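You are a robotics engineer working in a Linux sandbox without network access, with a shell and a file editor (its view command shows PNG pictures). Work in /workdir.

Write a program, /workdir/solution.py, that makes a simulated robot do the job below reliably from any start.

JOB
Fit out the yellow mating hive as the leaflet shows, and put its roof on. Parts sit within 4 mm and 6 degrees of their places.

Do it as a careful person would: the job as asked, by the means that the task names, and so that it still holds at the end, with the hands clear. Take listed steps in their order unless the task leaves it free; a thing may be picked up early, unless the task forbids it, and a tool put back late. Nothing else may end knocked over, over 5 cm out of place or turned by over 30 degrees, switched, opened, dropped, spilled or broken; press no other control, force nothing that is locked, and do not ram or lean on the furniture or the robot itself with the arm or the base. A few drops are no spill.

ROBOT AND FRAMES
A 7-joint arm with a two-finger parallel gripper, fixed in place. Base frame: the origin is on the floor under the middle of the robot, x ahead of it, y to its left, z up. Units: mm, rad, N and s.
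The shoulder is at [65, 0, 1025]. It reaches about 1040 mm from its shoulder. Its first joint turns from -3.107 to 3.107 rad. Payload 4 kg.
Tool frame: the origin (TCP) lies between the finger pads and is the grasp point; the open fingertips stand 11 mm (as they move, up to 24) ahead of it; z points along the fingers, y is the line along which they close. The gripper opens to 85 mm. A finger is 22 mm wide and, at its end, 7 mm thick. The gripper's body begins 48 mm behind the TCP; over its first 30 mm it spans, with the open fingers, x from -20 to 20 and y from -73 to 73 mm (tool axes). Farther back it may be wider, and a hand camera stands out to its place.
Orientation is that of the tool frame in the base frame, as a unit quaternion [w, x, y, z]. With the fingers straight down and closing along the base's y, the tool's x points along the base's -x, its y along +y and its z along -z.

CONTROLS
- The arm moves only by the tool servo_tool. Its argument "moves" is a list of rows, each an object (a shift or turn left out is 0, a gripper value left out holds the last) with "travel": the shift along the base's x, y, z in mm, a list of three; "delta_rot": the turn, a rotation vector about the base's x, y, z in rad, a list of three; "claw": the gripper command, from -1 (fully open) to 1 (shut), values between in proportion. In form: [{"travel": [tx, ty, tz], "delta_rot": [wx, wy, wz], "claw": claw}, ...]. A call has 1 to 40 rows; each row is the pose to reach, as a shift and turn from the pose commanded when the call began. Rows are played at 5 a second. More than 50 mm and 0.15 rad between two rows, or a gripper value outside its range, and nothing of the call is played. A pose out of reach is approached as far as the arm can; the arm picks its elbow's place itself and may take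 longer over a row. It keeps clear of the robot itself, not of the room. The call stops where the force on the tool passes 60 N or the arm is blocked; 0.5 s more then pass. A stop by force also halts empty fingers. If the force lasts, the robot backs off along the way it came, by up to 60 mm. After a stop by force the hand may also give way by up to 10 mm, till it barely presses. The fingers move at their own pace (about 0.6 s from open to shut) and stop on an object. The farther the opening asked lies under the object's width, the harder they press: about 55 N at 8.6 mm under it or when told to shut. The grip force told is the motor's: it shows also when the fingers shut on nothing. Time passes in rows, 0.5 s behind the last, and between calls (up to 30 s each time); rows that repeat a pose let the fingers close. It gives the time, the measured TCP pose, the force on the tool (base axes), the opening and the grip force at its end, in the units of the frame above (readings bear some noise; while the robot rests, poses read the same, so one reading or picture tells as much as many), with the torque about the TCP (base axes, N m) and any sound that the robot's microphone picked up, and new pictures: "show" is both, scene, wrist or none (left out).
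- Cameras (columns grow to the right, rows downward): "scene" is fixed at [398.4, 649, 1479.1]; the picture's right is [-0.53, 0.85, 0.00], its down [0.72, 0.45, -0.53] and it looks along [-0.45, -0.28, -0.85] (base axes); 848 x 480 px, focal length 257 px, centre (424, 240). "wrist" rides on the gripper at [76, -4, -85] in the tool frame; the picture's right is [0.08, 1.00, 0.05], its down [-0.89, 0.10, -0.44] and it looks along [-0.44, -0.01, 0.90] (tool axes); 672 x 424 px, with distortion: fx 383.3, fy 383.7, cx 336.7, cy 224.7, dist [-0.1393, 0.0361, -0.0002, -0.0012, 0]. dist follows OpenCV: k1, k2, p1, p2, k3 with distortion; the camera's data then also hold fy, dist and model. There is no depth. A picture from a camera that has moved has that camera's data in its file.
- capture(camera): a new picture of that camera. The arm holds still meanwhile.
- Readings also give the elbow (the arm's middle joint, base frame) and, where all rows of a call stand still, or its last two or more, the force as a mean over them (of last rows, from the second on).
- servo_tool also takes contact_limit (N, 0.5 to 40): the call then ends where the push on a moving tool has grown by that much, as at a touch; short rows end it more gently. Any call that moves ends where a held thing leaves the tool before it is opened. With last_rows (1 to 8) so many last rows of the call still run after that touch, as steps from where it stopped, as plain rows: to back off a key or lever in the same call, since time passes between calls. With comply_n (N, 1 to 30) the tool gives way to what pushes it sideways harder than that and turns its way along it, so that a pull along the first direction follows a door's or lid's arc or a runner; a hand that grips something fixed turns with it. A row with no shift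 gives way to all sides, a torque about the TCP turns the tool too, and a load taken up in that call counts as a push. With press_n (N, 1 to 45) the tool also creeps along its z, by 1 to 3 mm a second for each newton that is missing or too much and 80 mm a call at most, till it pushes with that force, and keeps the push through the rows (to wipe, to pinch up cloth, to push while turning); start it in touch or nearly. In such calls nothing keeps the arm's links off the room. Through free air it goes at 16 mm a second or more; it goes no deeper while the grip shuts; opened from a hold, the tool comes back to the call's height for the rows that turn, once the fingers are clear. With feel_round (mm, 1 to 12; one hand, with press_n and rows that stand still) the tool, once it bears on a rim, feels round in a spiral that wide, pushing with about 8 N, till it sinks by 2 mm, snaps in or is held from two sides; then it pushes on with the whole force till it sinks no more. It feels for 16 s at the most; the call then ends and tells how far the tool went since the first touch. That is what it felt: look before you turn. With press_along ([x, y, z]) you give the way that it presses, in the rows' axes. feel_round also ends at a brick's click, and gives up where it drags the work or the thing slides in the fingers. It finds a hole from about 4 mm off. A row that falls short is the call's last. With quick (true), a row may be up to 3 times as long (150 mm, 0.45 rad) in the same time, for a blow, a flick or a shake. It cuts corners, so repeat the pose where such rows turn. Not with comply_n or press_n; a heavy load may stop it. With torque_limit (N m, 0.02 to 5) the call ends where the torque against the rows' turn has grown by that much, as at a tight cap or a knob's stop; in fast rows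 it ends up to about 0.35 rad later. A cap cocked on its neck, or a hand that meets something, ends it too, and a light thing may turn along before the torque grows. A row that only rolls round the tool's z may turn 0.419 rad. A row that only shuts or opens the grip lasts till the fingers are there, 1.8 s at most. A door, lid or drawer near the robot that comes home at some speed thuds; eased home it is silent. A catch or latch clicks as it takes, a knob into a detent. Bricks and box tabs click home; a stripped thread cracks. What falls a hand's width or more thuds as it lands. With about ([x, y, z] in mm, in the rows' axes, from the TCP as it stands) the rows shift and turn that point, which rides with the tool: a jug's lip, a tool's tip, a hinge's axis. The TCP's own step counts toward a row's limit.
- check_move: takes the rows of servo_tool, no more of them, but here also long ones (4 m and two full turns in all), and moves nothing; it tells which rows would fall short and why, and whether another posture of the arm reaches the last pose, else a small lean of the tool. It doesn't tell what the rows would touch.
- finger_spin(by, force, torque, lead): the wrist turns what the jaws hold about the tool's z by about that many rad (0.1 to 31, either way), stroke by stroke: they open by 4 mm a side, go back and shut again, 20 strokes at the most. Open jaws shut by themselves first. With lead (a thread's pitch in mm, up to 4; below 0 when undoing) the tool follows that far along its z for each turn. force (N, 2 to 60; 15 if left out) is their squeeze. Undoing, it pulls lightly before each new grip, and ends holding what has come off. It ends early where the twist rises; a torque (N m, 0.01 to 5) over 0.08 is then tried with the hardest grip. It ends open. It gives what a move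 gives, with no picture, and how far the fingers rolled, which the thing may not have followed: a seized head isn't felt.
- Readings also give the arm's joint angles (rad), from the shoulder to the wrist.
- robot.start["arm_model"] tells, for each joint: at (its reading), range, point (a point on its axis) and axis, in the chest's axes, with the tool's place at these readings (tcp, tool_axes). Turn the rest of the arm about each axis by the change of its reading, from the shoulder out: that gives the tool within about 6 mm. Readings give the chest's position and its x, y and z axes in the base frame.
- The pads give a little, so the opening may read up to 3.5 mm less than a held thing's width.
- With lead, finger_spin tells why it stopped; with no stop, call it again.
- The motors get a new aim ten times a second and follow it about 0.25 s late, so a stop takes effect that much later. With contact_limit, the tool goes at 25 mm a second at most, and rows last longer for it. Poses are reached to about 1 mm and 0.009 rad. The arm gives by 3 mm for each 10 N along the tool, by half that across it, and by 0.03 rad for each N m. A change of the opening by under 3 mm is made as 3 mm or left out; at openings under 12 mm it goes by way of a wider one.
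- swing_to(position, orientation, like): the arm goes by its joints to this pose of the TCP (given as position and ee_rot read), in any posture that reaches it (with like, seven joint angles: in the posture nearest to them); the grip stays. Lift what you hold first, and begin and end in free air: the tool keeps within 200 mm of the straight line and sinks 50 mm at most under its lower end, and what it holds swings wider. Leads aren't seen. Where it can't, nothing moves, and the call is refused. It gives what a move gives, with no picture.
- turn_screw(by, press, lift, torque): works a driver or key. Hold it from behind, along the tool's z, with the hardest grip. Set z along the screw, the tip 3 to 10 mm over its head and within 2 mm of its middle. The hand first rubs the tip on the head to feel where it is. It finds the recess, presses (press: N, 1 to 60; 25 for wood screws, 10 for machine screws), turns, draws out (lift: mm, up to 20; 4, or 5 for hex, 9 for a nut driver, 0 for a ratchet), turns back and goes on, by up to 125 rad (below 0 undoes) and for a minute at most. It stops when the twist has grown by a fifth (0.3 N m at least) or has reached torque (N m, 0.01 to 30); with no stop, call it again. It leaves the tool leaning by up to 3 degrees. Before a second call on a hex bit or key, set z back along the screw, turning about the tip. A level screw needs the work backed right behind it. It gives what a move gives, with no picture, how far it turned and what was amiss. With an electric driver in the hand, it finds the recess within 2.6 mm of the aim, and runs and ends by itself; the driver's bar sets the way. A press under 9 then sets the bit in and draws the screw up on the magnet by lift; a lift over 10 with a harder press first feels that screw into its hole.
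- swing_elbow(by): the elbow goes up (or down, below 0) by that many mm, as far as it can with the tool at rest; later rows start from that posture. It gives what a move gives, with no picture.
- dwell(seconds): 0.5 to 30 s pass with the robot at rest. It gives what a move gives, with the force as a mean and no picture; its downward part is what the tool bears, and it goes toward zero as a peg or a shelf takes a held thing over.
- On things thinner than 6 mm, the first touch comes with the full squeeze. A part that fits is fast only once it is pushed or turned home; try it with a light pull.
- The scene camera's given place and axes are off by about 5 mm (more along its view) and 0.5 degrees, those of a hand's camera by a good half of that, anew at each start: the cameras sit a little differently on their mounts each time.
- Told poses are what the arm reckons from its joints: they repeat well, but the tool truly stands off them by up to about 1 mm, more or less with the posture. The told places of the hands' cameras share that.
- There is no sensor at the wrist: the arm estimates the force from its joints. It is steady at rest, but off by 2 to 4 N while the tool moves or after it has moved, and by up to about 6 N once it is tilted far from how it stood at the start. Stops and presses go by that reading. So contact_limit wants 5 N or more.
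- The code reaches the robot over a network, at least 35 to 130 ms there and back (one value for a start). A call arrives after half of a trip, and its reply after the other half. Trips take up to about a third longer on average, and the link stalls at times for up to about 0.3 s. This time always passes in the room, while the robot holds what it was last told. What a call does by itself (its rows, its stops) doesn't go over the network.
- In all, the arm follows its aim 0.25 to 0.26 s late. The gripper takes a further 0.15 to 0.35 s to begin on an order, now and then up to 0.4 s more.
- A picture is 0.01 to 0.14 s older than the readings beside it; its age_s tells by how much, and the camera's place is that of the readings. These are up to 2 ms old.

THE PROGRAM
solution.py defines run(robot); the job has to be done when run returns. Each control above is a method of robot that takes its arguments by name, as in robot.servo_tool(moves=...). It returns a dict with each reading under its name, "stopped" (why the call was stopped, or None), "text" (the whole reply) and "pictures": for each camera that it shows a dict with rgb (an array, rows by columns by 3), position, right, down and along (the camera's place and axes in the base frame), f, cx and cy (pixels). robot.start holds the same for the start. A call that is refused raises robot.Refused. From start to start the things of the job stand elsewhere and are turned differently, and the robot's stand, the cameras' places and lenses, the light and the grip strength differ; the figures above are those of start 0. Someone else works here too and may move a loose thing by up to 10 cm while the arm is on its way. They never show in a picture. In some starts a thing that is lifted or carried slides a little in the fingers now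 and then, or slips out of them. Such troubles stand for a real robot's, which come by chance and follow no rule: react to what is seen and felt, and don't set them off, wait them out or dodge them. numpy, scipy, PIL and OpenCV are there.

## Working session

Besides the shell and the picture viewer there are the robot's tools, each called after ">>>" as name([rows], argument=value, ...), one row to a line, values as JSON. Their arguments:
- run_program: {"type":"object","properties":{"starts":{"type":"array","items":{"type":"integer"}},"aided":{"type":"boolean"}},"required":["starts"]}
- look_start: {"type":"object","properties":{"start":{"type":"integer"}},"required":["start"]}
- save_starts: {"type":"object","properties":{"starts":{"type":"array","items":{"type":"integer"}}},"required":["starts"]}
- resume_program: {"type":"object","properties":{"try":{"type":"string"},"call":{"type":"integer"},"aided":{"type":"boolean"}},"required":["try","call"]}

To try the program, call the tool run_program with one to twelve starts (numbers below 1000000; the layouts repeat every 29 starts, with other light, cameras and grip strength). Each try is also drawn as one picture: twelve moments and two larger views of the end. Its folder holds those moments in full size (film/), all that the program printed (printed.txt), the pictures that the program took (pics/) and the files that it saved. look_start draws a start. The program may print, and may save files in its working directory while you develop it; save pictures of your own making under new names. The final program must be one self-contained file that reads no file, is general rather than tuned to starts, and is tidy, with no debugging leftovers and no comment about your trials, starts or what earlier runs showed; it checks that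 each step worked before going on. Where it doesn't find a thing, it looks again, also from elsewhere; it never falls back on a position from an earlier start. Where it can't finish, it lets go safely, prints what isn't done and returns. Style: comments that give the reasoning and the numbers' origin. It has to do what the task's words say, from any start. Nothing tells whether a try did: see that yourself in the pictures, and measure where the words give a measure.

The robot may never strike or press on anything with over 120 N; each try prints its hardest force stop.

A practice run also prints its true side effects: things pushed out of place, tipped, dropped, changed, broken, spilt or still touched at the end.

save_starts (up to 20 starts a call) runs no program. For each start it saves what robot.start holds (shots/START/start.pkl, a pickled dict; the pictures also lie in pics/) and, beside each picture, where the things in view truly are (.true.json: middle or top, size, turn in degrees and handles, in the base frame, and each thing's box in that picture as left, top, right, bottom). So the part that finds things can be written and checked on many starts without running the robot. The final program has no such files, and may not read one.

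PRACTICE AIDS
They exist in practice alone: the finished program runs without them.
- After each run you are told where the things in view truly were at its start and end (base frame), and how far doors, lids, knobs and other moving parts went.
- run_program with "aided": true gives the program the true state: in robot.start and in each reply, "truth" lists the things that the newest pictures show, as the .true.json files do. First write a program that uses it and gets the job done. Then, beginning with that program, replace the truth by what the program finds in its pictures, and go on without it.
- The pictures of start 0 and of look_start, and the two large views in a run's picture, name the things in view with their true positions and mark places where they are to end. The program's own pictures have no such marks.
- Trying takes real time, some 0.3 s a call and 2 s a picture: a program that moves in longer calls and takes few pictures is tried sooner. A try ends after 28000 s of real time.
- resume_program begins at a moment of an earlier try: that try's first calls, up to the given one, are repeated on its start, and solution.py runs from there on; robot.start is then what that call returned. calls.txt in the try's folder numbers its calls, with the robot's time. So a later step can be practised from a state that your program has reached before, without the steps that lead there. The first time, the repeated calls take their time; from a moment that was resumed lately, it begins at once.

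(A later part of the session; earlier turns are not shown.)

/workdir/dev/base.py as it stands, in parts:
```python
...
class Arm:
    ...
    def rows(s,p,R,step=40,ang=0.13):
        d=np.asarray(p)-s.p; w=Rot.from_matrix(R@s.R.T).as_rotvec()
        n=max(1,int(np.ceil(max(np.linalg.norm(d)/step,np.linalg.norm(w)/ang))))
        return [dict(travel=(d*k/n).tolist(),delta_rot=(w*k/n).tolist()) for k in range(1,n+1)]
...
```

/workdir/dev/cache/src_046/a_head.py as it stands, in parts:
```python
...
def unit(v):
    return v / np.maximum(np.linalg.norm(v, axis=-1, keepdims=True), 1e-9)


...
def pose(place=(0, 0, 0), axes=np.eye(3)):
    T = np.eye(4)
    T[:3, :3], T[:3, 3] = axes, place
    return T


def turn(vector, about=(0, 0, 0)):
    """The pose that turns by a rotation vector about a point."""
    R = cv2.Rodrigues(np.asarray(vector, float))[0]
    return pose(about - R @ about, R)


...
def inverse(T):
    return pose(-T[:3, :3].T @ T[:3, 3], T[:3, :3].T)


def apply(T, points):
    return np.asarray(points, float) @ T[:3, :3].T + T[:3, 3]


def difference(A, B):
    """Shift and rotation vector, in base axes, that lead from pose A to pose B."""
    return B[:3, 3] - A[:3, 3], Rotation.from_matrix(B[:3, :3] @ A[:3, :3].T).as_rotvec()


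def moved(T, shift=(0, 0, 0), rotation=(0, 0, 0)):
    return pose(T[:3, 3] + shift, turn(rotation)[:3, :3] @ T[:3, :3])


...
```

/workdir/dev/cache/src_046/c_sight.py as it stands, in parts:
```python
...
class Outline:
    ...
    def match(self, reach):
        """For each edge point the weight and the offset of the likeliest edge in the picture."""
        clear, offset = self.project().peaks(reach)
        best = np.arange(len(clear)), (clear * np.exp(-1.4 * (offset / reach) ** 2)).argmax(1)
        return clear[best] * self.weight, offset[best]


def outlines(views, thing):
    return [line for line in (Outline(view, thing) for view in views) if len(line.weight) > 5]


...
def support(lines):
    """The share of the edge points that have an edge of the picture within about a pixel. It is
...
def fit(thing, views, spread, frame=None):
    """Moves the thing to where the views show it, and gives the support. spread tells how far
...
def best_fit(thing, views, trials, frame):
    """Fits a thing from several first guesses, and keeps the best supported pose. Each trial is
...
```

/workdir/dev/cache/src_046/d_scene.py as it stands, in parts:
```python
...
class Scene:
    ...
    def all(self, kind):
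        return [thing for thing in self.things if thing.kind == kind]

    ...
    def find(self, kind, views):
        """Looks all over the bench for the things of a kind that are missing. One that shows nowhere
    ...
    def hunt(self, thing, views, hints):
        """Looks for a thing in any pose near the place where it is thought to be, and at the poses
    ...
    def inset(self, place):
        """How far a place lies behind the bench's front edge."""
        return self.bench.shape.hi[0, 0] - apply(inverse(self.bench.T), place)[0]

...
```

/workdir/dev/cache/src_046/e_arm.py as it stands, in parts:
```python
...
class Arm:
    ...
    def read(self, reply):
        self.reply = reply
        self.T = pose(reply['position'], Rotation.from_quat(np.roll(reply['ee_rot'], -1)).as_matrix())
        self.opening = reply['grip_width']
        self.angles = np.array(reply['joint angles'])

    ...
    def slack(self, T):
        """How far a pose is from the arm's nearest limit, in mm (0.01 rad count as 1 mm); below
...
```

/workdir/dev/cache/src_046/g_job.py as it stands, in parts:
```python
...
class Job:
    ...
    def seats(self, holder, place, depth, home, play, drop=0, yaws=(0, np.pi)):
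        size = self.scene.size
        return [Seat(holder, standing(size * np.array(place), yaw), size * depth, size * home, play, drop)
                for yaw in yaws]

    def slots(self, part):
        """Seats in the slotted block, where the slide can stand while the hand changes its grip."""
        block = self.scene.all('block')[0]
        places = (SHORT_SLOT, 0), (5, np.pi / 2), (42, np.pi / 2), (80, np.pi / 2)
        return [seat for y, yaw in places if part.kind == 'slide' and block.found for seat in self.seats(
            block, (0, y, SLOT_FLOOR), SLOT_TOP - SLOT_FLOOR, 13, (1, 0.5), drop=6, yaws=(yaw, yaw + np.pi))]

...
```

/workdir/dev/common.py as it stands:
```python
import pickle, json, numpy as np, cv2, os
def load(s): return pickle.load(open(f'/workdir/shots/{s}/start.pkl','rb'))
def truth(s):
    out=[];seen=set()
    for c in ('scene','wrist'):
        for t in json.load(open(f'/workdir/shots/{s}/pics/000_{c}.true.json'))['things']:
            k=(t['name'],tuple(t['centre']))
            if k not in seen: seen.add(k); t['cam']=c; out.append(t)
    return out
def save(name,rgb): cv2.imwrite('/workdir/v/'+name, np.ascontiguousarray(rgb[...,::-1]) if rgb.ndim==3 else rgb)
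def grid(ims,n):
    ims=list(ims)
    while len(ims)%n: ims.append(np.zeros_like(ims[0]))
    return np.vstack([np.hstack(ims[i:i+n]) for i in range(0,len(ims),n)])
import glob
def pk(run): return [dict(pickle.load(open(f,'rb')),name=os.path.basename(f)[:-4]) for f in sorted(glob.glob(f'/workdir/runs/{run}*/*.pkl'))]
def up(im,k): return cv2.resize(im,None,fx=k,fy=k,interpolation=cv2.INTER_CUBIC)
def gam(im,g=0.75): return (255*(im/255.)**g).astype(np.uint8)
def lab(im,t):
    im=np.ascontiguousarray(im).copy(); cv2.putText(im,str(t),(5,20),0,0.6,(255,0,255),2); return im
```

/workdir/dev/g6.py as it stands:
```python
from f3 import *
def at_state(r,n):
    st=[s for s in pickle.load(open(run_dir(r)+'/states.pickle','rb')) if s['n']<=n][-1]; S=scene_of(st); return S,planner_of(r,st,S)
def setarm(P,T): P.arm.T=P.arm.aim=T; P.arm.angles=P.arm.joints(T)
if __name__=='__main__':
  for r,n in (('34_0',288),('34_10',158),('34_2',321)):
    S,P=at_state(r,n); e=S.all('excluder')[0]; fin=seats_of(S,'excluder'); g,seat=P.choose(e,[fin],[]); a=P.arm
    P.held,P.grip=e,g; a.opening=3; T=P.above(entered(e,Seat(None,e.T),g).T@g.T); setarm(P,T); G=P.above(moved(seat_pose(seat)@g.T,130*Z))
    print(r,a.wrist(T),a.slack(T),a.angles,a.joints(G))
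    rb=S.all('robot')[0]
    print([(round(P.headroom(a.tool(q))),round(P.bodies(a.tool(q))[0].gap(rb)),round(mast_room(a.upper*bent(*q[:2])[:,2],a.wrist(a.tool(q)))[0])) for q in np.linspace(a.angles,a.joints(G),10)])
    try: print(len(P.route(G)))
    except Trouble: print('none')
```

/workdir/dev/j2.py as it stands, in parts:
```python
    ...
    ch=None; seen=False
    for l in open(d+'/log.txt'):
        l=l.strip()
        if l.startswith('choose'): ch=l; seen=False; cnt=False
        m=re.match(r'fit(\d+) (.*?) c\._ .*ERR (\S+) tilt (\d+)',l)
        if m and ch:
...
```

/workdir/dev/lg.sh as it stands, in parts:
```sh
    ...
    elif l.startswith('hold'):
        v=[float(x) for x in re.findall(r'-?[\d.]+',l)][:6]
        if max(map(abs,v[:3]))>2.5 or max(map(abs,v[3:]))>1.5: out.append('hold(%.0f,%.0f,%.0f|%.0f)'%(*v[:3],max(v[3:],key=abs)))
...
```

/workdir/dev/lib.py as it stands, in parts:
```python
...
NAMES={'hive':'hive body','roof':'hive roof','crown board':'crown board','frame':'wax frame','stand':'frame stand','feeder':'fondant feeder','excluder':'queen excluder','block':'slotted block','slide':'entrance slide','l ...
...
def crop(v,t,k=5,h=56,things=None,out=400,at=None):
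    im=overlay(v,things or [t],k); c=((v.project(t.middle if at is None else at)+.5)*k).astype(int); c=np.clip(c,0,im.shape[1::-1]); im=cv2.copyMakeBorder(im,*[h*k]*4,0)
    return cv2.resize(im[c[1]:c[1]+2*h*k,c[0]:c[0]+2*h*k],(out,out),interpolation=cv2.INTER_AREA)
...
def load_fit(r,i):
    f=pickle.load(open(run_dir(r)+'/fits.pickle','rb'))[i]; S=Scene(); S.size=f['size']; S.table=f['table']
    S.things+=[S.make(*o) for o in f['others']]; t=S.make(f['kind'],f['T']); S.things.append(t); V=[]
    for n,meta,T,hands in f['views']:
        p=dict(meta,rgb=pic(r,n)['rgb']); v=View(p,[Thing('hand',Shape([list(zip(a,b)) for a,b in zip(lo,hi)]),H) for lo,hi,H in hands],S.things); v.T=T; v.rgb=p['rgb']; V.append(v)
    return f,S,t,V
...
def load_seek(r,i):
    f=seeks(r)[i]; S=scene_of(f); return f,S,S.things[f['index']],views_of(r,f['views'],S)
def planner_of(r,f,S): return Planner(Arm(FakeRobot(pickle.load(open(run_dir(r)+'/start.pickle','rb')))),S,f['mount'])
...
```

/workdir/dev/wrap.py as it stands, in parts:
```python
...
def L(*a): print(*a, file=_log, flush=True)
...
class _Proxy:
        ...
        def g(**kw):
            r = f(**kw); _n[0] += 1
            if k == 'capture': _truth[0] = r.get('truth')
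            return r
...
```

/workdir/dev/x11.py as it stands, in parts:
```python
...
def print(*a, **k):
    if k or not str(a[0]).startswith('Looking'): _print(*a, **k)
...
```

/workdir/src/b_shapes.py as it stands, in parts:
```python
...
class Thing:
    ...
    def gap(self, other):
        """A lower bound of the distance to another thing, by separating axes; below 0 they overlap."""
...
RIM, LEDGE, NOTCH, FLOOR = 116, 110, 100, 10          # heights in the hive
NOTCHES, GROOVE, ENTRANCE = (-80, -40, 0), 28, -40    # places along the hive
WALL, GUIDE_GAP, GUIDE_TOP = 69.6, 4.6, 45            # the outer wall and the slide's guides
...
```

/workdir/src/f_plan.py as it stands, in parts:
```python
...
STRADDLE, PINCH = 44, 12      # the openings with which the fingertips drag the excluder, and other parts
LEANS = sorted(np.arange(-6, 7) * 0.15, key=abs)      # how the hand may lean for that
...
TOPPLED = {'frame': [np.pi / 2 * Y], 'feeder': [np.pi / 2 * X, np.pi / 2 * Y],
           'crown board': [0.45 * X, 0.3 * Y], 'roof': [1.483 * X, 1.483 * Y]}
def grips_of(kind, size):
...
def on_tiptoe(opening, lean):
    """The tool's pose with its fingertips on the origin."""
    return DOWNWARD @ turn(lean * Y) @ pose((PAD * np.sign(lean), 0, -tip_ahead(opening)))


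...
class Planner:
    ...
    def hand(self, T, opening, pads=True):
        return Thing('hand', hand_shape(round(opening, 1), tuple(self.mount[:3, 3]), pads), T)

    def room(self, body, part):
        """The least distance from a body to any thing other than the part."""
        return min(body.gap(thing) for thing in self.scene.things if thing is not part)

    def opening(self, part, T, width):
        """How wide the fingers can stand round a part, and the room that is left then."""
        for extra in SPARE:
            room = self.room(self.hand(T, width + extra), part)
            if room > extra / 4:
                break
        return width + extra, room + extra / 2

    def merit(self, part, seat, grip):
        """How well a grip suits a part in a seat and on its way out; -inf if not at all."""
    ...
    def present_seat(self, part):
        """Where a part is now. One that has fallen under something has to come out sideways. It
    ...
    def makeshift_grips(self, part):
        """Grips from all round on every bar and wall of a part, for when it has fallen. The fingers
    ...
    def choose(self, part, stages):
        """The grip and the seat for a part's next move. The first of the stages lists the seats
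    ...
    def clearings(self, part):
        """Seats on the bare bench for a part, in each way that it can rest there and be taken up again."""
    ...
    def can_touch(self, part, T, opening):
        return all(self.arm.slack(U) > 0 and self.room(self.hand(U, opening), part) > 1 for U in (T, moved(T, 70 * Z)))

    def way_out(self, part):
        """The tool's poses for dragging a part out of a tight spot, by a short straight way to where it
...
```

```bash
cd /workdir/dev && export OMP_NUM_THREADS=1 && cat > j3.py <<'E'
from lib import *
import re
def variant(trials,rot):
    out=[]
    for T,sp,d in trials:
        if 0<d<0.2: sp=(sp[0],(*sp[1][:4],rot,sp[1][5]),sp[2])
        out.append((T,sp,d))
    return out
n=0
for d in sorted(glob.glob('/workdir/runs/03[5-9]*_start*')+glob.glob('/workdir/runs/04*_start*')):
    if not os.path.exists(d+'/fits.pickle'): continue
    r='%d_%s'%(int(os.path.basename(d)[:3]),d.split('start')[1]); lines=open(d+'/log.txt').read().split('\n'); done=False
    for j,l in enumerate(lines):
        l=l.strip()
        if l.startswith('choose'): ch=l; done=0
        m=re.match(r'fit(\d+) (.*?) c\._ .*ERR (\S+) tilt (\d+)',l)
        if m and done<2:
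            tot=[float(x) for x in re.findall(r'-?[\d.]+',lines[j+1].split('total')[1])]
            if np.linalg.norm(tot[:3])<2.2: continue
            done+=1
            try: f,S,t,V=load_fit(r,int(m[1]))
            except Exception as e: continue
            o=min([o for o in f['truth'] if o['name']==NAMES[t.kind]],key=lambda o:np.linalg.norm(o['centre']-t.middle)); out=[]
            for rot in (0.01,0.1):
                best_fit(t,V,variant(f['trials'],rot),f['frame']); out.append((np.degrees(np.arccos(min(t.T[2,2],1))),np.linalg.norm((t.middle-o['centre'])[:2]),(t.middle-o['centre'])[2],support(outlines(V,t))))
            n+=1
            if abs(out[0][0]-out[1][0])>0.7 or abs(out[1][0]-int(m[4]))>1.5: print(r,m[1],t.kind,'true',m[4],*['| %.1f e%.1f z%.1f s%.2f'%x for x in out],ch[ch.find('lean'):][:14])
print(n)
E
time python j3.py
```

```text
35_72 45 slide true 2 | 0.0 e0.8 z-0.4 s0.76 | 1.1 e1.0 z-0.5 s0.77 lean 65 w 44 T
35_72 47 slide true 2 | 0.0 e0.6 z-0.4 s0.75 | 0.8 e0.5 z-0.5 s0.75 lean 65 w 44 T
35_73 53 slide true 0 | 1.5 e0.4 z-1.6 s0.71 | 0.1 e0.6 z-0.1 s0.71 lean 10 w 15 T
35_79 2 excluder true 1 | 2.1 e1.4 z2.2 s0.72 | 1.2 e0.3 z-0.8 s0.67 lean 21 w 3 Tr
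37_84 65 slide true 1 | 0.3 e0.6 z0.7 s0.79 | 2.3 e0.7 z0.8 s0.80 lean 65 w 42 T
37_84 67 slide true 1 | 0.1 e0.5 z0.3 s0.78 | 2.1 e0.4 z0.4 s0.79 lean 65 w 42 T
37_84 85 slide true 0 | 1.7 e1.0 z-0.8 s0.69 | 0.9 e0.7 z-0.7 s0.73 lean 5 w 15 Tr
37_87 2 excluder true 1 | 0.3 e1.6 z-0.2 s0.75 | 1.3 e2.3 z-1.9 s0.75 lean 28 w 3 Tr
37_88 12 feeder true 2 | 0.2 e1.4 z1.7 s0.52 | 1.8 e0.4 z1.5 s0.78 lean 21 w 12 T
38_101 44 slide true 2 | 0.1 e0.3 z0.2 s0.82 | 1.9 e0.5 z0.1 s0.81 lean 65 w 44 T
38_101 46 slide true 2 | 0.1 e0.3 z0.1 s0.83 | 2.0 e0.2 z-0.1 s0.82 lean 65 w 44 T
38_102 26 frame true 0 | 0.2 e0.6 z3.0 s0.74 | 2.1 e0.9 z1.3 s0.78 lean 0 w 21 Tr
38_102 28 frame true 0 | 0.2 e0.5 z2.8 s0.72 | 2.0 e1.0 z1.1 s0.77 lean 0 w 21 Tr
38_104 34 frame true 0 | 0.2 e2.3 z2.8 s0.61 | 5.8 e6.2 z-0.6 s0.58 lean 0 w 20 Tr
38_97 69 roof true 1 | 0.2 e0.2 z1.2 s0.43 | 2.5 e0.8 z5.3 s0.48 lean 0 w 21 Tr
40_107 50 slide true 1 | 0.1 e0.5 z-1.4 s0.50 | 1.2 e0.7 z-1.8 s0.49 lean 10 w 16 T
41_15 9 excluder true 3 | 0.1 e1.8 z0.8 s0.57 | 0.8 e1.5 z0.7 s0.58 lean 0 w 3 Tru
41_15 11 excluder true 3 | 0.1 e1.4 z0.4 s0.55 | 0.8 e1.1 z0.4 s0.57 lean 0 w 3 Tru
41_3 77 slide true 4 | 0.1 e2.0 z-2.4 s0.57 | 0.6 e1.6 z-2.5 s0.59 lean 10 w 16 T
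46_10 54 slide true 0 | 0.1 e0.3 z-2.3 s0.55 | 4.2 e3.0 z-1.5 s0.57 lean 45 w 42 T
46_7 54 frame true 1 | 0.4 e1.4 z-0.1 s0.79 | 1.2 e1.9 z-0.1 s0.77 lean 7 w 21 Tr
46_7 56 frame true 1 | 0.3 e0.3 z0.8 s0.70 | 2.4 e2.8 z-1.0 s0.71 lean 7 w 21 Tr
46_7 80 slide true 5 | 0.0 e2.6 z0.6 s0.67 | 2.3 e1.4 z0.4 s0.68 lean 60 w 15 T
46_7 82 slide true 5 | 0.1 e2.4 z0.3 s0.67 | 4.0 e0.4 z-0.1 s0.69 lean 60 w 15 T
46_7 122 slide true 4 | 0.2 e1.7 z-1.6 s0.56 | 0.2 e1.7 z-1.5 s0.56 lean 50 w 15 T
46_7 150 slide true 4 | 0.1 e1.4 z-1.8 s0.57 | 0.1 e1.4 z-1.7 s0.58 lean 50 w 15 T
120
real	2m1.994s
user	1m59.037s
sys	0m0.274s
```

```bash
cd /workdir/dev && export OMP_NUM_THREADS=1 && cat i9.py && python i9.py | cut -c1-140 && cat > j4.py <<'E'
from g6 import *
seen=set(); rows=[]
for d in sorted(glob.glob('/workdir/runs/03[5-9]*_start*')+glob.glob('/workdir/runs/040_start*')):
    s=int(d.split('start')[1]); r='%d_%d'%(int(os.path.basename(d)[:3]),s)
    if s%29 in seen or s==111: continue
    try: S,P=at_state(r,60)
    except Exception: continue
    seen.add(s%29); b=S.all('block')[0]; h=S.all('hive')[0]; t=S.all('slide')[0]
    rows.append('%d:%.0f/%.0f/%.0f%s'%(s%29,S.inset(t.middle),S.inset(apply(b.T,(0,-70,0))),S.inset(apply(h.T,(-40,-72,0))),'u' if abs(t.T[2,2])<0.1 else ''))
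print(' '.join(rows))
E
python j4.py
```

```text
from g6 import *
import re
for d in sorted(glob.glob('/workdir/runs/0[34]*_start*')):
    if not os.path.exists(d+'/seeks.pickle'): continue
    r=d.split('/')[-1][1:].replace('start',''); k=None; pend=None; out=[]
    for l in open(d+'/log.txt'):
        if l.startswith('TAKE '): k=l.split()[1]
        m=re.match(r'   #(\d+) t(\d+) (\w+) \[(.*?)\]',l)
        if m: p=np.array(m[4].split(),float)
        if k=='slide' and ('left the tool' in l or l.startswith('DROPPED')): pend=p,'nF'[l[0]=='D']
        if pend and l.startswith('  hunt'):
            f=seeks(r)[int(l.split()[0][4:])]
            if 'places' in f and f['truth']:
                S=scene_of(f); c=np.array(f['truth'][0]['centre']); out.append('%s h%.0f i%.0f>%s'%(pend[1],pend[0][2]-S.table,S.inset(pend[0]),'FLOOR' if c[2]<100 else '%.0f o%.0f'%(S.inset(c),np.linalg.norm((c-pend[0])[:2]))))
            pend=None
    if out: print(r,*out,sep=' | ')
35_74 | n h220 i497>690 o197
35_78 | n h248 i410>469 o85
35_79 | n h163 i280>269 o25
37_87 | n h204 i135>170 o73
37_90 | n h198 i67>FLOOR
38_104 | n h208 i131>329 o201
38_94 | n h177 i136>133 o82
40_109 | n h221 i257>283 o28 | n h164 i280>252 o44
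41_1 | F h223 i162>116 o157
41_111 | F h158 i160>207 o48
41_12 | F h163 i123>199 o129
41_15 | F h163 i272>327 o56
41_3 | F h229 i144>120 o48
41_8 | F h164 i182>261 o96
46_0 | F h167 i59>FLOOR
46_10 | F h164 i83>88 o35 | F h221 i165>235 o102
46_11 | F h165 i212>179 o184 | F h220 i210>FLOOR
46_2 | F h165 i32>102 o70 | F h160 i-4>FLOOR
46_4 | F h183 i273>221 o55
46_6 | F h163 i320>307 o27 | F h163 i162>168 o11
46_7 | F h178 i134>191 o99 | F h219 i223>349 o186 | n h214 i246>434 o207
46_9 | F h160 i314>236 o134 | F h219 i116>154 o104
0:54/229/191 10:102/148/218 14:330/208/294 15:227/107/245 16:604/253/675 17:244/359/808 18:257/181/378u 19:881/1092/706 20:339/237/689 21:303/195/248 22:263/165/231 23:316/92/163 24:166/109/377 25:257/150/126 26:357/183/121 27:276/203/254 28:304/82/289 1:38/143/260 2:41/151/115 3:199/69/189 4:333/144/191 5:244/78/245 13:151/67/122 6:341/154/363 7:147/87/321 8:167/157/329 9:338/94/256 11:195/77/21 12:157/73/376
```

```bash
cd /workdir/dev && export OMP_NUM_THREADS=1 && cat > j5.py <<'E'
from g6 import *
ims=[]
for r,i in (('46_7',15),('46_4',1)):
    f,S,t,V=load_seek(r,i); P=planner_of(r,f,S); t.found=True
    print(r,t.middle-S.table*Z,np.linalg.norm((t.middle-P.arm.shoulder)[:2]),t.T[:3,:3].T,[(u.kind,round(t.gap(u))) for u in S.things if u is not t and t.gap(u)<200])
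    ims+=[crop(v,t,3,140,out=400) for v in V[:3]]
    top=t.middle+10*Z
    print([(round(lean,2),sum(P.can_touch(t,pose(top)@turn(spin*Z)@on_tiptoe(PINCH,lean),PINCH) for spin in np.arange(24)*np.pi/12)) for lean in LEANS])
    print(S.all('leaflet')[0].middle)
save('a.png',grid(ims,3))
E
python j5.py; sed -n '/^LEAFLET/,+3p' ../src/d_scene.py
```

```text
46_7 [512.32 658.64   3.55] 798.9657072787923 [[-0.87  0.5  -0.01]
 [-0.13 -0.21  0.97]
 [ 0.48  0.84  0.24]] [('hive', 182), ('stand', 93), ('block', 143), ('leaflet', -17)]
[(np.float64(0.0), 0), (np.float64(-0.15), 0), (np.float64(0.15), 0), (np.float64(-0.3), 0), (np.float64(0.3), 0), (np.float64(-0.45), 0), (np.float64(0.45), 0), (np.float64(-0.6), 0), (np.float64(0.6), 0), (np.float64(-0.75), 0), (np.float64(0.75), 0), (np.float64(-0.9), 0), (np.float64(0.9), 0)]
[739.14 506.27 884.89]
46_4 [503.69 514.83  33.98] 679.5634573291059 [[ 0.56  0.72  0.41]
 [-0.78  0.29  0.55]
 [ 0.27 -0.63  0.73]] [('hive', 157), ('frame', 198), ('frame', 187), ('stand', -6), ('block', 20), ('leaflet', 65)]
[(np.float64(0.0), 0), (np.float64(-0.15), 0), (np.float64(0.15), 0), (np.float64(-0.3), 0), (np.float64(0.3), 0), (np.float64(-0.45), 0), (np.float64(0.45), 0), (np.float64(-0.6), 0), (np.float64(0.6), 0), (np.float64(-0.75), 0), (np.float64(0.75), 0), (np.float64(-0.9), 0), (np.float64(0.9), 0)]
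[858.36 325.58 884.1 ]
```

View /workdir/v/a.png

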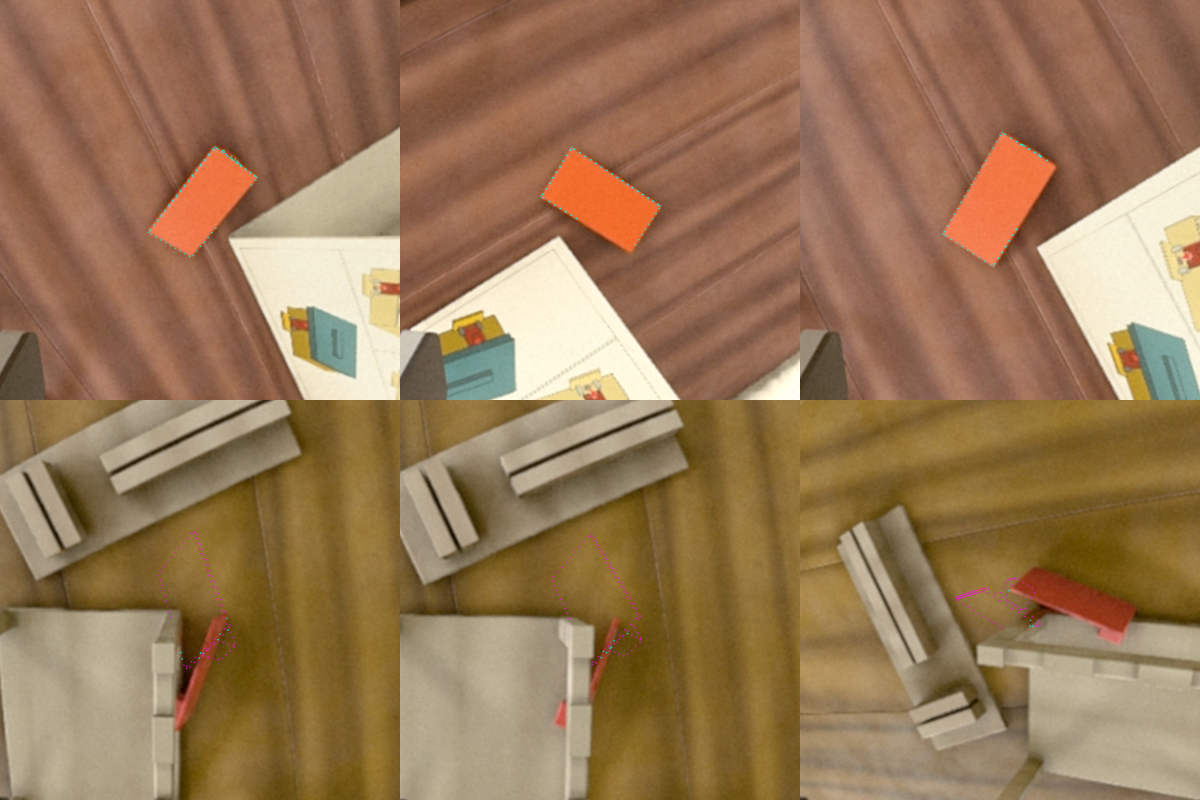

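```bash
cd /workdir && cat src/d_scene.py; grep -h "^   leaflet" runs/040_start*/log.txt | sed 's/.*ERR//' | tr '\n' ';'
```

```text
# --------------------------------------------------------------------------- finding things

CELL, PLAN = 3.0, 1020      # a plan view's cell, and its half width: a little over the arm's reach
SURE = 0.33                 # the least support at which a fit is believed
FAINT = 0.2                 # the same where something else vouches for it, such as the colour


def on_table(shift, yaw):
    """The spread of a thing that stands on a level surface."""
    return shift, shift, 1, 0.003, 0.003, yaw


def enlarged(image, factor):
    return cv2.resize(np.float32(image), None, fx=factor, fy=factor)


def from_above(view, height, fineness=1):
    """A view's picture cast on a level plane, and a weight that favours steep sight."""
    ticks = np.arange(-PLAN, PLAN, 8 * CELL) + 3.5 * CELL
    points = np.dstack(np.meshgrid(ticks, ticks, height))
    seen = view.sees(points.reshape(-1, 3), view.hand).reshape(points.shape[:2])
    weight = enlarged(seen, 8) ** 4 * enlarged(unit(points - view.T[:3, 3])[..., 2] ** 6, 8)
    return logarithm(view.light(enlarged(view.project(points), 8 * fineness))), weight


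def table_height(views):
    """The height at which neighbouring views agree best on the texture."""
    def agreement(height):
        layers = [from_above(view, height) for view in views]
        signs = [np.sign(cv2.GaussianBlur(c[..., 1], (0, 0), 1.2) - cv2.GaussianBlur(c[..., 1], (0, 0), 4))
                 * (weight > 0.01) for c, weight in layers]
        products = np.multiply(signs[1:], signs[:-1])
        return products.sum() / (abs(products).sum() + 1)

    rough = max(np.arange(600, 900, 15), key=agreement)       # any bench that one stands at
    return float(max(rough + np.arange(-9, 10, 3), key=agreement))


def rectangles(views, size, height, tint, solid):
    """Places and yaws of level rectangles of a size at a height, the likeliest first. They are
    rated by the edges along their four sides, and by standing out in the tint (weights of red,
    green and blue). A solid one also has the tint rising inward across each side."""
    tinted = edges = total = 0
    for view in views:
        colours, weight = from_above(view, height, 2)
        gx, gy = cv2.Sobel(colours, -1, 1, 0) / 8, cv2.Sobel(colours, -1, 0, 1) / 8
        xx, yy, xy = (cv2.transform(g, np.ones((1, 3))) for g in (gx * gx, gy * gy, gx * gy))
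        # With doubled angles, edges add up whichever of their sides is the brighter.
        doubled = np.dstack([xx - yy, 2 * xy]) / (xx + yy + 0.12 ** 2)[..., None]
        edges += enlarged(doubled, 0.5) * weight[..., None]
        tinted += enlarged(colours, 0.5) @ np.float32(tint) * weight
        total += weight
    tinted = (tinted - total * tinted.sum() / total.sum()) / (total + 1e-4)
    layers = cv2.GaussianBlur(np.float32(np.dstack([edges / (total[..., None] + 0.003), tinted])), (0, 0), 1.3)
    a, b = (int(round(side / 2 / CELL)) for side in size)
    best, yaws = np.zeros((2, *total.shape), np.float32)
    for yaw in np.radians(np.arange(0, 180, 5, np.float32)):
        spin = cv2.getRotationMatrix2D((PLAN / CELL, PLAN / CELL), float(np.degrees(yaw)), 1)
        cos, sin, shade = cv2.split(cv2.warpAffine(layers, spin, best.shape))
        across = cos * np.cos(2 * yaw) + sin * np.sin(2 * yaw)
        score = 0
        for axis, half, side in ((1, a, (1, 2 * b + 1)), (0, b, (2 * a + 1, 1))):
            edge = cv2.blur(across if axis else -across, side)
            rise = cv2.blur(cv2.Sobel(shade, -1, axis, 1 - axis), side) * (0.5 if solid else 0)
            score += sum(np.roll(np.sqrt(np.maximum(edge + s * rise, 0)), s * half, axis) for s in SIDES)
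        contrast = cv2.blur(shade, (2 * a + 1, 2 * b + 1)) - cv2.blur(shade, (2 * a + 25, 2 * b + 25))
        score = cv2.warpAffine(score ** 2 * np.sqrt(0.003 + np.maximum(contrast, 0)), spin, best.shape,
                               flags=cv2.WARP_INVERSE_MAP | cv2.INTER_LINEAR)
        yaws[score > best], best = yaw, np.maximum(best, score)
    while best.max() > 0:
        cell = cv2.minMaxLoc(best)[3]
        yield np.array(cell) * CELL - PLAN, yaws[cell[::-1]]
        cv2.circle(best, cell, 6 + min(a, b) // 2, 0, -1)


def laid(kind, rotation):
    """The pose of a model that is turned so and rests at height 0, its middle over the origin."""
    corners = apply(turn(rotation), MODELS[kind].corners)
    return moved(turn(rotation), -(corners.min(0) + corners.max(0) * (1, 1, 0)) / (2, 2, 1))


# How a thing may rest: its pose under the middle of the rectangle that it shows from above, that
# rectangle's size and height, the thing's tint, and whether the rectangle is solid.
GREY, WOOD, RED, GREEN = (-0.6, 0, 1), (0.5, 0.5, 0), (1, -1, 0), (-1, 1.5, -0.5)
RESTS = {
    'roof': [(pose(), (244, 159), 35, (-1, 0.5, 0.5), True)],
    'crown board': [(pose(), (213, 128), 5, WOOD, True)],
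    'hive': [(pose(), (214, 129), 113, (0, 0, 0), False)],     # some benches are as yellow
    'frame': [(pose((0, 0, 21)), (22, 129), 109, WOOD, True)],
    'stand': [(pose(), (170, 139), 8, GREY, False), (pose(), (170, 127), 101, GREY, False)],
    'feeder': [(pose(), (56, 108), 70, GREY, False)],
    'excluder': [(pose((0, 0, SLOT_FLOOR)), (14, 112), 85, GREEN, True)],
    'block': [(pose(), (80, 210), 6, GREY, True)],
    'slide': [(laid('slide', 1.32 * X), (44, 82), 10, RED, True),      # on its knob
              (laid('slide', -np.pi / 2 * X), (44, 82), 10, RED, True)],
}
# Spreads of a part that rests where it is thought to, and of one that may be caught on something.
CLOSELY, ROUGHLY = np.array([(1.7, 1.7, 1.2, 0.025, 0.025, 0.02), (5, 5, 5, 0.09, 0.09, 0.06)])
ONE_WAY_ROUND = ('hive', 'block', 'slide')
STANDING = ('hive', 'roof', 'crown board', 'feeder', 'stand', 'block')


class Scene:
    """What is known of the bench and the things on it."""

    def __init__(self):
        self.things = []
        self.table = 800      # a cautious guess, until it is measured
        self.bench = self.places = None      # the bench as a box, and where things stood on it at first
        self.size = 0.96
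        self.mount_error = pose()      # from the hand camera's told pose to its true one
        self.random = np.random.default_rng(0)

    def all(self, kind):
        return [thing for thing in self.things if thing.kind == kind]

    @property
    def loose(self):
        return [thing for thing in self.things if thing.kind in MODELS and not thing.holder]

    def make(self, kind, T, found=True):
        return Thing(kind, MODELS[kind].scaled(self.size), T, found)

    def within(self, thing, place, yaw=0):
        """A pose given in the measures of a thing's model."""
        return thing.T @ standing(self.size * np.array(place), yaw)

    def guesses(self, kind, views):
        """Poses at which a thing may be: where it was, by what it holds, and by its looks."""
        for thing in self.things:
            if thing.kind == kind and not thing.found:
                yield thing.T
            for y in {('stand', 'frame'): [0], ('block', 'excluder'): span(42.5)}.get((kind, thing.kind), ()):
                place = self.within(thing, (0, y, 0))[:2, 3]
                yield standing((*place, self.table), yaw_of(thing.T) + (y > 0) * np.pi)
        for rest, size, height, tint, solid in RESTS[kind]:
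            found = rectangles(views, self.size * np.array(size), self.table + self.size * height, tint, solid)
            for place, yaw in itertools.islice(found, 6):
                for flip in (0, np.pi)[:1 + (kind in ONE_WAY_ROUND)]:
                    yield standing((*place, self.table), yaw + flip) @ pose(self.size * rest[:3, 3], rest[:3, :3])

    def sighting(self, thing, T, views, spread):
        """Fits a twin of a thing from a pose. Gives by how much its support passes what chance may
        give somewhere on the bench, and the twin."""
        others = [other for other in self.things if other.found and other.kind in MODELS and thing not in (other, other.holder)]
        twin = thing.at(T)
        if any(twin.gap(other) < -14 for other in others):
            return -1, twin
        rating = fit(twin, views, spread)
        if thing.kind not in STANDING or twin.T[2, 2] < 0.999:
            rating = fit(twin, views, 2 * CLOSELY)
        # A pose that is mostly hidden may owe its support to the edges of what hides it.
        points = apply(twin.T, twin.shape.points + twin.shape.out)
        shown, whole = (sum(view.sees(points, view.hand + [twin] + hiding).sum() for view in views) for hiding in (others, []))
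        if shown < 0.3 * whole or any(twin.gap(other) < -7 for other in others):
            return -1, twin
        return rating - (FAINT if thing.kind in HUES else 0.48) - 0.1 * (thing.kind == 'slide'), twin

    def confirm(self, views):
        """Follows loose things that have been nudged, and marks those that are gone from their places."""
        for thing in self.loose:
            if thing.found and sum(line.weight.sum() for line in outlines(views, thing)) > 20:
                margin, twin = self.sighting(thing, thing.T, views, on_table(7, 0.06))
                thing.found = margin > -0.1
                if thing.found:
                    self.shift(thing, twin.T)

    def find(self, kind, views):
        """Looks all over the bench for the things of a kind that are missing. One that shows nowhere
        keeps its pose."""
        missing = [thing for thing in self.all(kind) if not thing.found]
        spread = on_table(25, 0.3) if kind in ('excluder', 'block') else on_table(14, 0.15)
        rated = [self.sighting(missing[0], T, views, spread) for T in self.guesses(kind, views)] if missing else []
        for margin, twin in sorted(rated, key=lambda pair: -pair[0]):
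            if missing and margin > 0 and all(twin.gap(thing) > 0 for thing in self.all(kind) if thing.found):
                nearest = min(missing, key=lambda thing: np.linalg.norm(thing.middle - twin.middle))
                self.shift(nearest, twin.T)
                missing.remove(nearest)

    def update(self, views):
        self.confirm(views)
        for kind in RESTS:
            self.find(kind, views)

    def possible(self, thing, T):
        """Whether a thing has room at a pose, allowing for the errors of the fits."""
        twin = thing.at(T)
        return twin.heights.min() > self.table - 4 and all(
            twin.gap(other) > -6 for other in self.things if other.found and other.kind in MODELS and other is not thing)

    def hunt(self, thing, views, hints):
        """Looks for a thing in any pose near the place where it is thought to be, and at the poses
        in hints. Gives how well the best pose accounts for the pictures, and that pose."""
        known = [other for other in self.things if other.found and other is not thing]
        around = np.append(thing.middle[:2], self.table)
        clues = [Clues(view, known, around) for view in views]
        best, edge_points = (0, thing.T), np.flatnonzero(thing.shape.convex)
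        for T in [*hints, *likely_poses(thing.shape, clues, around, self.random)]:
            twin = thing.at(T)
            rating = [fit(twin, views, spread) for spread in (2 * ROUGHLY, ROUGHLY, CLOSELY)][-1]
            worth = rating * np.mean([clue.rate(thing.shape, edge_points, twin.T[None], 2.5) for clue in clues])
            if self.possible(thing, twin.T) and rating > 0.45 and worth > max(best[0], 0.015):
                best = worth, self.top_up(twin, views) if thing.kind == 'excluder' else twin.T
        return best

    def top_up(self, plate, views):
        """The excluder's outline is the same either way up, but not its slots: they run from 12 to
        44 and from 50 to 81.5 mm. Gives the pose in which the ends that differ show as stripes."""
        stripes = 50 * plate.T[2, 2]      # a good view gives over 100; without one, it has hardly turned over
        for view, height in itertools.product(views, (13.7, 51.5)):
            x = 1.5 * np.sign(apply(inverse(plate.T), view.T[:3, 3])[0])
            points = apply(plate.T, self.size * np.array([(x, y, z) for z in (height, 97 - height) for y in range(-45, 45)]))
            seen = view.sees(points, view.hand + [thing for thing in self.things if thing.kind != plate.kind])
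            shade = logarithm(view.light(view.project(points).reshape(2, -1, 2)))
            stripes += (1, -1) @ abs(shade[:, 2:] - shade[:, :-2]).sum(2) @ seen.reshape(2, -1).all(0)[1:-1]
        return plate.T if stripes > 0 else plate.T @ turn(np.pi * X, plate.shape.middle)

    def find_knob(self, slide, views):
        """The slide's plate looks the same end for end and face down, so a rough fit may have the knob
        at the wrong place. Where the knob shows, the right pose has about 0.1 more support."""
        mirrored = [slide.T @ turn(np.pi * axis, slide.shape.middle * Z) for axis in (X, Y, Z)]
        trials = [(slide.T, [CLOSELY], 0)] + [(T, [CLOSELY], 0.05) for T in mirrored if self.possible(slide, T)]
        best_fit(slide, views, trials, pose(slide.middle))

    def begin(self, views):
        """Starts afresh from the roof, whose plain outline gives a first measure of everything."""
        def assume(table, size, mount_error, T):
            self.table, self.size, self.mount_error = table, size, mount_error
            self.things[:] = [self.make('roof', T)]
            for view in views:
                view.T = view.told @ mount_error
            return self.things[0]

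        trials, table = [], table_height(views)
        assume(table, 0.96, pose(), pose())
        for T, size in itertools.product(self.guesses('roof', views), (0.93, 0.96, 0.99)):
            roof = assume(table, size, pose(), T)
            fit(roof, views, on_table(14, 0.15))
            self.calibrate(views, (8, 8, 6, 4, 3))
            rating = support(outlines(views, roof)) * (abs(self.size - 0.96) < 0.12)
            trials.append((rating, self.table, self.size, self.mount_error, roof.T))
        assume(*max(trials, key=lambda trial: trial[0])[1:])

    def refit(self, thing, views, least=SURE):
        """Brings the pose of a thing up to date. Tells whether enough of it was in view for that."""
        before = thing.T
        if thing.kind in STANDING and abs(before[2, 3] - self.table) < 4 and before[2, 2] > 0.999:
            T = standing((*before[:2, 3], self.table), yaw_of(before))
            trials = [(T, [on_table(4, 0.03)], 0), (T, [on_table(15, 0.1), on_table(3, 0.02)], 0.1)]
        else:
            trials = [(before, [CLOSELY], 0), (before, [on_table(6, 0.06), CLOSELY], 0.05),
                      (before, [ROUGHLY], 0.09), (moved(before, 6 * Z), [2 * ROUGHLY, CLOSELY], 0.13)]
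        best_fit(thing, views, trials, pose(thing.middle))
        # Each view counts by itself, as the thing may have been moved between them.
        ratings = [shows(line.view, thing) for line in outlines(views, thing) if line.weight.sum() > 20]
        T, thing.T = thing.T, before
        if ratings:
            thing.found = min(ratings) > (FAINT if thing.kind in HUES else least)
            if not thing.found:
                raise Trouble(f'the {thing.kind} does not show where it was expected')
            self.shift(thing, T)
        return bool(ratings)

    def shift(self, thing, T):
        """Gives a thing the pose at which it has been found, along with the parts that were set in it."""
        for part in self.things:
            if part.holder is thing:
                part.T = T @ inverse(thing.T) @ part.T
        thing.T, thing.found = T, True

    def find_leaflet(self, views):
        """The leaflet matters as an obstacle: a white board, 420 mm wide give or take a tenth, that
        roughly faces the robot and leans back at 54 degrees. It is sought as the free place and the
        size at which the pictures are bluer just inside its lower and side edges than just outside."""
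        slope = np.array([0, 0.59, 0.81])
        pairs = np.array([[(x * X + 12 * slope, x * X - 14 * Y) for x in np.linspace(-185, 185, 7)]]
                         + [[(s * 196 * X + up * slope, s * 226 * X + up * slope) for up in range(20, 160, 20)]
                            for s in SIDES])
        # Places on the bench are complex numbers here.
        occupied = np.vstack([apply(thing.T, thing.shape.points[::20]) for thing in self.things]) @ (1, 1j, 0)
        least, most = (550, 0, -0.55, 0.9), (950, 1.5, 0.55, 1.1)
        trials = self.random.uniform(least, most, (30000, 4))
        for width in (25, 15, 8, 4, 0):
            far, bearing, askew, size = trials.T[..., None]
            places, facings = far * np.exp(1j * bearing), size * np.exp(1j * (bearing + askew))
            flat = places + facings * (pairs.reshape(-1, 3) @ (-1j, 1, 0))
            points = np.dstack([flat.real, flat.imag, self.table + size * pairs[..., 2].ravel()])
            contrast = count = 0
            for view in views:
                blue = logarithm(view.light(view.project(points))[..., 2]).reshape(-1, *pairs.shape[:3])
                seen = view.sees(points.reshape(-1, 3), []).reshape(blue.shape).all(3)
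                contrast += (np.clip(blue @ (1, -1), -0.4, 0.4) * seen).sum(2)
                count += seen.sum(2)
            others = (occupied - places) / facings
            crowded = ((abs(others.real - 100) < 85) & (abs(others.imag) < 200)).any(1)
            best = trials[np.argsort(crowded - (contrast / (count + 4)).min(1))[:60]]
            trials = np.repeat(best, 50, 0) + width * self.random.normal(size=(3000, 4)) / (1, 700, 200, 400)
            trials = np.clip(trials, least, most)
        far, bearing, askew, size = np.median(best[:20], 0)
        steps = Shape(size * np.array([(span(230), (0.72 * z - 10, 200), (z, z + 27)) for z in range(0, 270, 27)]))
        T = standing(far * level(bearing) + self.table * Z, bearing + askew - np.pi / 2)
        self.things.append(Thing('leaflet', steps, T))

    def find_bench(self, views):
        """Finds the bench's front edge and its ends, as the lines beyond the things along most of
        which the colour changes."""
        self.places = [thing.middle for thing in self.loose if thing.found]
        corners = np.vstack([apply(thing.T, thing.shape.corners) for thing in self.loose if thing.found])
        layers = [from_above(view, self.table) for view in views]
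        colours = sum(c * w[..., None] for c, w in layers) / sum(w[..., None] + 1e-9 for _, w in layers)

        def edge(angle):
            outward, along = level(angle), level(angle + np.pi / 2)
            offsets = max(corners @ outward) + np.arange(-15, 330, CELL)      # the hive's landing board may jut out
            stretch = np.sort(corners @ along)
            points = offsets[:, None, None] * outward + np.linspace(stretch[0] * along, stretch[-1] * along, 40)
            strips = cv2.remap(colours, np.float32((points[..., :2] + PLAN) / CELL), None, cv2.INTER_LINEAR)
            change = np.linalg.norm(np.median(strips[2:] - strips[:-2], axis=1), axis=1)
            first = np.argmax(change >= min(change.max(), 0.3))      # other furniture may lie beyond
            return change[first:first + 3].max(), offsets[first + 1 + change[first:first + 3].argmax()]

        homeward = np.angle(-corners.mean(0) @ (1, 1j, 0))      # the front edge roughly faces the robot
        angle = max(homeward + np.arange(-0.55, 0.55, 0.003), key=edge)
        left, front, right = (edge(angle + quarter * np.pi / 2)[1] for quarter in (-1, 0, 1))
        box = (front - PLAN, front + 4), (-left, right), (-self.table, 0)      # the edge is known to 4 mm
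        self.bench = Thing('bench', Shape([box]), standing(self.table * Z, angle))

    def inset(self, place):
        """How far a place lies behind the bench's front edge."""
        return self.bench.shape.hi[0, 0] - apply(inverse(self.bench.T), place)[0]

    def align(self, view):
        """Shifts a view onto the things as they are known, for as long as the mount is not."""
        lines = [line for thing in self.things if thing.kind in STANDING for line in outlines([view], thing)]
        if lines:
            frame = pose(np.vstack([line.project().points for line in lines]).mean(0))
            step = search(lines, frame, np.array([14, 14, 14, 0.015, 0.015, 0.02]))
            view.T = nudged(view.T, frame, -step)

    def calibrate(self, views, reaches):
        """Adjusts together the camera's mount, the bench's height, the kit's size and the places
        of the things that stand on the bench. Each view may be off a little by itself, too."""
        things = list({thing: 0 for view in views for thing in view.things if thing.kind in STANDING})
        first = 8 + 6 * len(views)
        spread = np.array([3] * 3 + [0.006] * 3 + [15, 0.04] + ([0.3] * 3 + [0.0007] * 3) * len(views)
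                          + [10, 10, 0.1] * len(things))
        for thing in things:
            thing.T = standing((*thing.T[:2, 3], self.table), yaw_of(thing.T))
        for reach in reaches:
            gone = np.zeros(len(spread))
            gone[:6] = np.hstack(difference(pose(), self.mount_error))
            blocks, matches = [], []
            for v, view in enumerate(views):
                own = slice(8 + 6 * v, 14 + 6 * v)
                gone[own] = np.hstack(difference(pose(), inverse(view.told @ self.mount_error) @ view.T))
                for t, thing in enumerate(things):
                    for line in outlines([view], thing) if thing in view.things else ():
                        matches.append(line.match(reach))
                        A = np.zeros((len(line.weight), len(spread)))
                        A[:, :6] = A[:, own] = -line.leverage(view.T)
                        A[:, 6] = line.gain[:, 2]
                        A[:, 7] = (line.gain * (line.points - thing.T[:3, 3])).sum(1) / self.size
                        A[:, first + 3 * t:first + 3 * t + 3] = line.leverage(thing.T)[:, (0, 1, 5)]
                        blocks.append(A)
            if not matches:
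                return
            weight, offset = np.hstack(matches)
            step = robust_step(np.vstack(blocks), offset, weight, gone, spread, reach)
            self.mount_error = nudged(self.mount_error, self.mount_error, step[:6])
            self.table, self.size = self.table + step[6], self.size + step[7]
            for view, own in zip(views, step[8:first].reshape(-1, 6)):
                view.T = nudged(view.T, view.T, step[:6] + own)
            for thing, (x, y, yaw) in zip(things, step[first:].reshape(-1, 3)):
                thing.T = thing.T @ standing((x, y, 0), yaw)
            for thing in {*things, *self.things}:
                thing.T = moved(thing.T, step[6] * Z)
                if thing.kind in MODELS:
                    thing.shape = MODELS[thing.kind].scaled(self.size)
 -1.5,-0.2,3.0/2.2 tilt 0 ; 6.1,-0.5,2.3/2.4 tilt 0 ; 1.2,1.5,5.0/3.5 tilt 0 ; -2.8,7.8,4.2/2.7 tilt 0 ; -2.2,4.0,4.5/-2.2 tilt 0 ; -13.1,-14.1,-3.0/-1.1 tilt 0 ; -0.6,2.0,6.3/0.7 tilt 0 ; 1.9,1.9,3.4/-1.8 tilt 0 ; -14.4,-1.5,0.8/0.9 tilt 0 ; 24.6,15.0,8.5/7.8 tilt 0 ; -10.2,3.3,9.6/-0.2 tilt 0 ; -4.1,5.3,3.7/3.1 tilt 0 ;
```

```bash
cd /workdir/dev && export OMP_NUM_THREADS=1 && grep -h "^   leaflet" ../runs/046_start7/log.txt; cat > j6.py <<'E'
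from g6 import *
import lib
def fin(J): return J.seats(J.hive,(ENTRANCE,-WALL-GUIDE_GAP/2,FLOOR),GUIDE_TOP-FLOOR,18,(1.5,.8),drop=8,yaws=[0])
def show(J,P,t):
    t0=time.time(); g,seat=P.choose(t,[fin(J),J.slots(t)]+2*[P.clearings(t)]); print(g and (g.T[:3,3],g.T[:3,2],g.width,round(g.cost),seat.holder and seat.holder.kind,seat.T[2,:3]),round(time.time()-t0)); return g
for r,i in (('46_7',15),('46_4',1)):
    f,S,t,V=load_seek(r,i); P=planner_of(r,f,S); t.found=False; t.T=S.hunt(t,V,[t.T])[1]; t.found=True
    J=Job.__new__(Job); J.scene=S; J.plan=P; L=S.all('leaflet')[0]
    while t.gap(L)<8: L.T=moved(L.T,2*unit((L.middle-t.middle)*(1,1,0)))
    here=P.present_seat(t); print(r,t.T[2,:3],here.aside,here.depth)
    G=[(P.merit(t,here,g),g) for g in [*grips_of('slide',S.size),*P.makeshift_grips(t)]]
    print([(round(m),g.T[:3,3].round(),g.T[:3,2]) for m,g in G if m>-np.inf][:8])
    show(J,P,t); lib.TOPPLED['slide']=[np.pi/2*Y]
    if not show(J,P,t):
        try: W=P.way_out(t); print(difference(W[0],W[-1]))
        except Trouble as e: print(e)
    del lib.TOPPLED['slide']
E
python j6.py
```

```text
   leaflet [ 733.   502.6  875.3] -59 ERR 4.0,1.6,5.3/-0.8 tilt 0 
46_7 [-0.02  0.97  0.25] [0. 0. 0.] 15
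[]
None 1
None 1
(array([-23.44, -11.56,   0.  ]), array([-0. , -0. ,  0.6]))
46_4 [-0.97  0.24  0.01] [24.97  0.    1.25] 0
[]
None 2
None 2
(array([61.58, 39.2 ,  0.  ]), array([-0. , -0. ,  0.6]))
```

```bash
cd /workdir/dev && export OMP_NUM_THREADS=1 && cat > j7.py <<'E'
from g6 import *
r,i='46_4',1
f,S,t,V=load_seek(r,i); P=planner_of(r,f,S); t.found=False; t.T=S.hunt(t,V,[t.T])[1]; t.found=True
R=[]
for g in [*grips_of('slide',S.size),*P.makeshift_grips(t)]:
    T=t.T@g.T
    if T[2,2]>0.1: continue
    air=P.hand(T,g.width).gap(S.bench); body=P.room(P.hand(T,g.width+12,pads=False),t); fi=P.opening(t,T,g.width)[1]
    R.append((min(air,body,fi),round(P.arm.slack(T)),round(air),round(body),round(fi),g.T[:3,3].round(),g.T[:3,2],round(g.width)))
for x in sorted(R,key=lambda x:-x[0])[:14]: print(*x[1:])
print(S.all('stand')[0].middle-S.table*Z, apply(inverse(S.all('stand')[0].T),apply(t.T,[(0,0,0),(0,0,80)])))
E
python j7.py; grep -A9 "^DRAG" ../runs/046_start4/log.txt | grep -E "play|DRAG" | head -14 | cut -c1-200
```

```text
-144 8 8 7 [-14.  -0.  -3.] [0.71 0.   0.71] 3
-196 19 4 2 [-23.  -0.   0.] [0.5  0.   0.87] 3
-77 16 0 2 [-24.  -0.  -1.] [0.87 0.   0.5 ] 3
-77 16 0 2 [-24.  -0.  -1.] [0.87 0.   0.5 ] 3
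59 6 -7 -6 [-17. -19.  70.] [0.97 0.26 0.  ] 17
-227 -2 -9 -7 [-22.  -0.  14.] [0.26 0.   0.97] 3
-202 2 -10 -8 [-5. -0. -3.] [0.5  0.   0.87] 3
-125 17 -11 -9 [-24.  -0.  16.] [0.71 0.   0.71] 3
-125 17 -11 -9 [-24.  -0.  16.] [0.71 0.   0.71] 3
-10 30 -11 -11 [-36.  -0.  66.] [1. 0. 0.] 3
69 30 -11 -11 [-36.  -0.  66.] [1. 0. 0.] 3
-8 27 -12 -10 [-35.  -0.  56.] [0.97 0.   0.26] 3
49 27 -12 -10 [-35.  -0.  56.] [0.97 0.   0.26] 3
71 5 -13 -11 [-16. -24.  70.] [0.87 0.5  0.  ] 17
[427.04 421.21  49.26] [[ 81.16 -91.75  19.85]
 [  4.83 -67.8   20.51]]
DRAG slide cpu 111
   #280 t675 play [ 506.  468.  896.] e [-0.1  0.3 -0.1] [ 2.1 -0.2 -1.8] F [-0.7, 0.1, 1.5] w 12.0
   #281 t679 play [ 543.  486.  854.] e [ -0.9   0.3 -41.5] [-4.5 -1.5  1.3] F [-0.7, -0.4, 0.9] w 12.0
   #282 t681 play [ 544.  486.  885.] e [ 1.  -0.3  1.2] [ 4.4  0.7  0.2] F [-1.8, -0.7, 1.4] w 12.0
   #283 t682 play [ 544.  486.  895.] e [-0.6  0.1 -0.4] [-1.3  2.5 -0.2] F [-1.1, -0.6, 0.2] w 12.0
   #285 t688 play [ 544.  486.  974.] e [-0.1  0.3 -1. ] [ 0.  0.  0.] F [-0.1, 1.3, 0.6] w 85.2
DRAG slide cpu 132
   #301 t746 play [ 506.  464.  895.] e [ 0.1 -0.3 -0.1] [-1.7 -0.9  1.9] F [-0.6, 0.3, 0.8] w 11.6
   #302 t750 play [ 528.  503.  858.] e [ -0.1   0.4 -37.4] [-1.7 -0.9  1.9] F [-0.4, 0.8, 0.4] w 11.6
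   #303 t752 play [ 528.  503.  888.] e [-0.2 -0.6  0.4] [ 0.  0.  0.] F [-1.0, 0.1, 1.1] w 11.6
   #304 t753 play [ 528.  503.  896.] e [ 0.3  0.2  0.6] [ 1.4 -2.4  0.2] F [-1.2, -0.5, 0.8] w 11.6
   #306 t759 play [ 528.  503.  975.] e [ 0.1  0.7 -0.5] [ 0.  0.  0.] F [0.9, 0.7, 0.9] w 84.8
DRAG slide cpu 153
   #323 t819 play [ 506.  464.  896.] e [ 0.1  0.1 -0. ] [-2.6  3.5  1.7] F [-0.9, 0.4, 1.7] w 11.6
```

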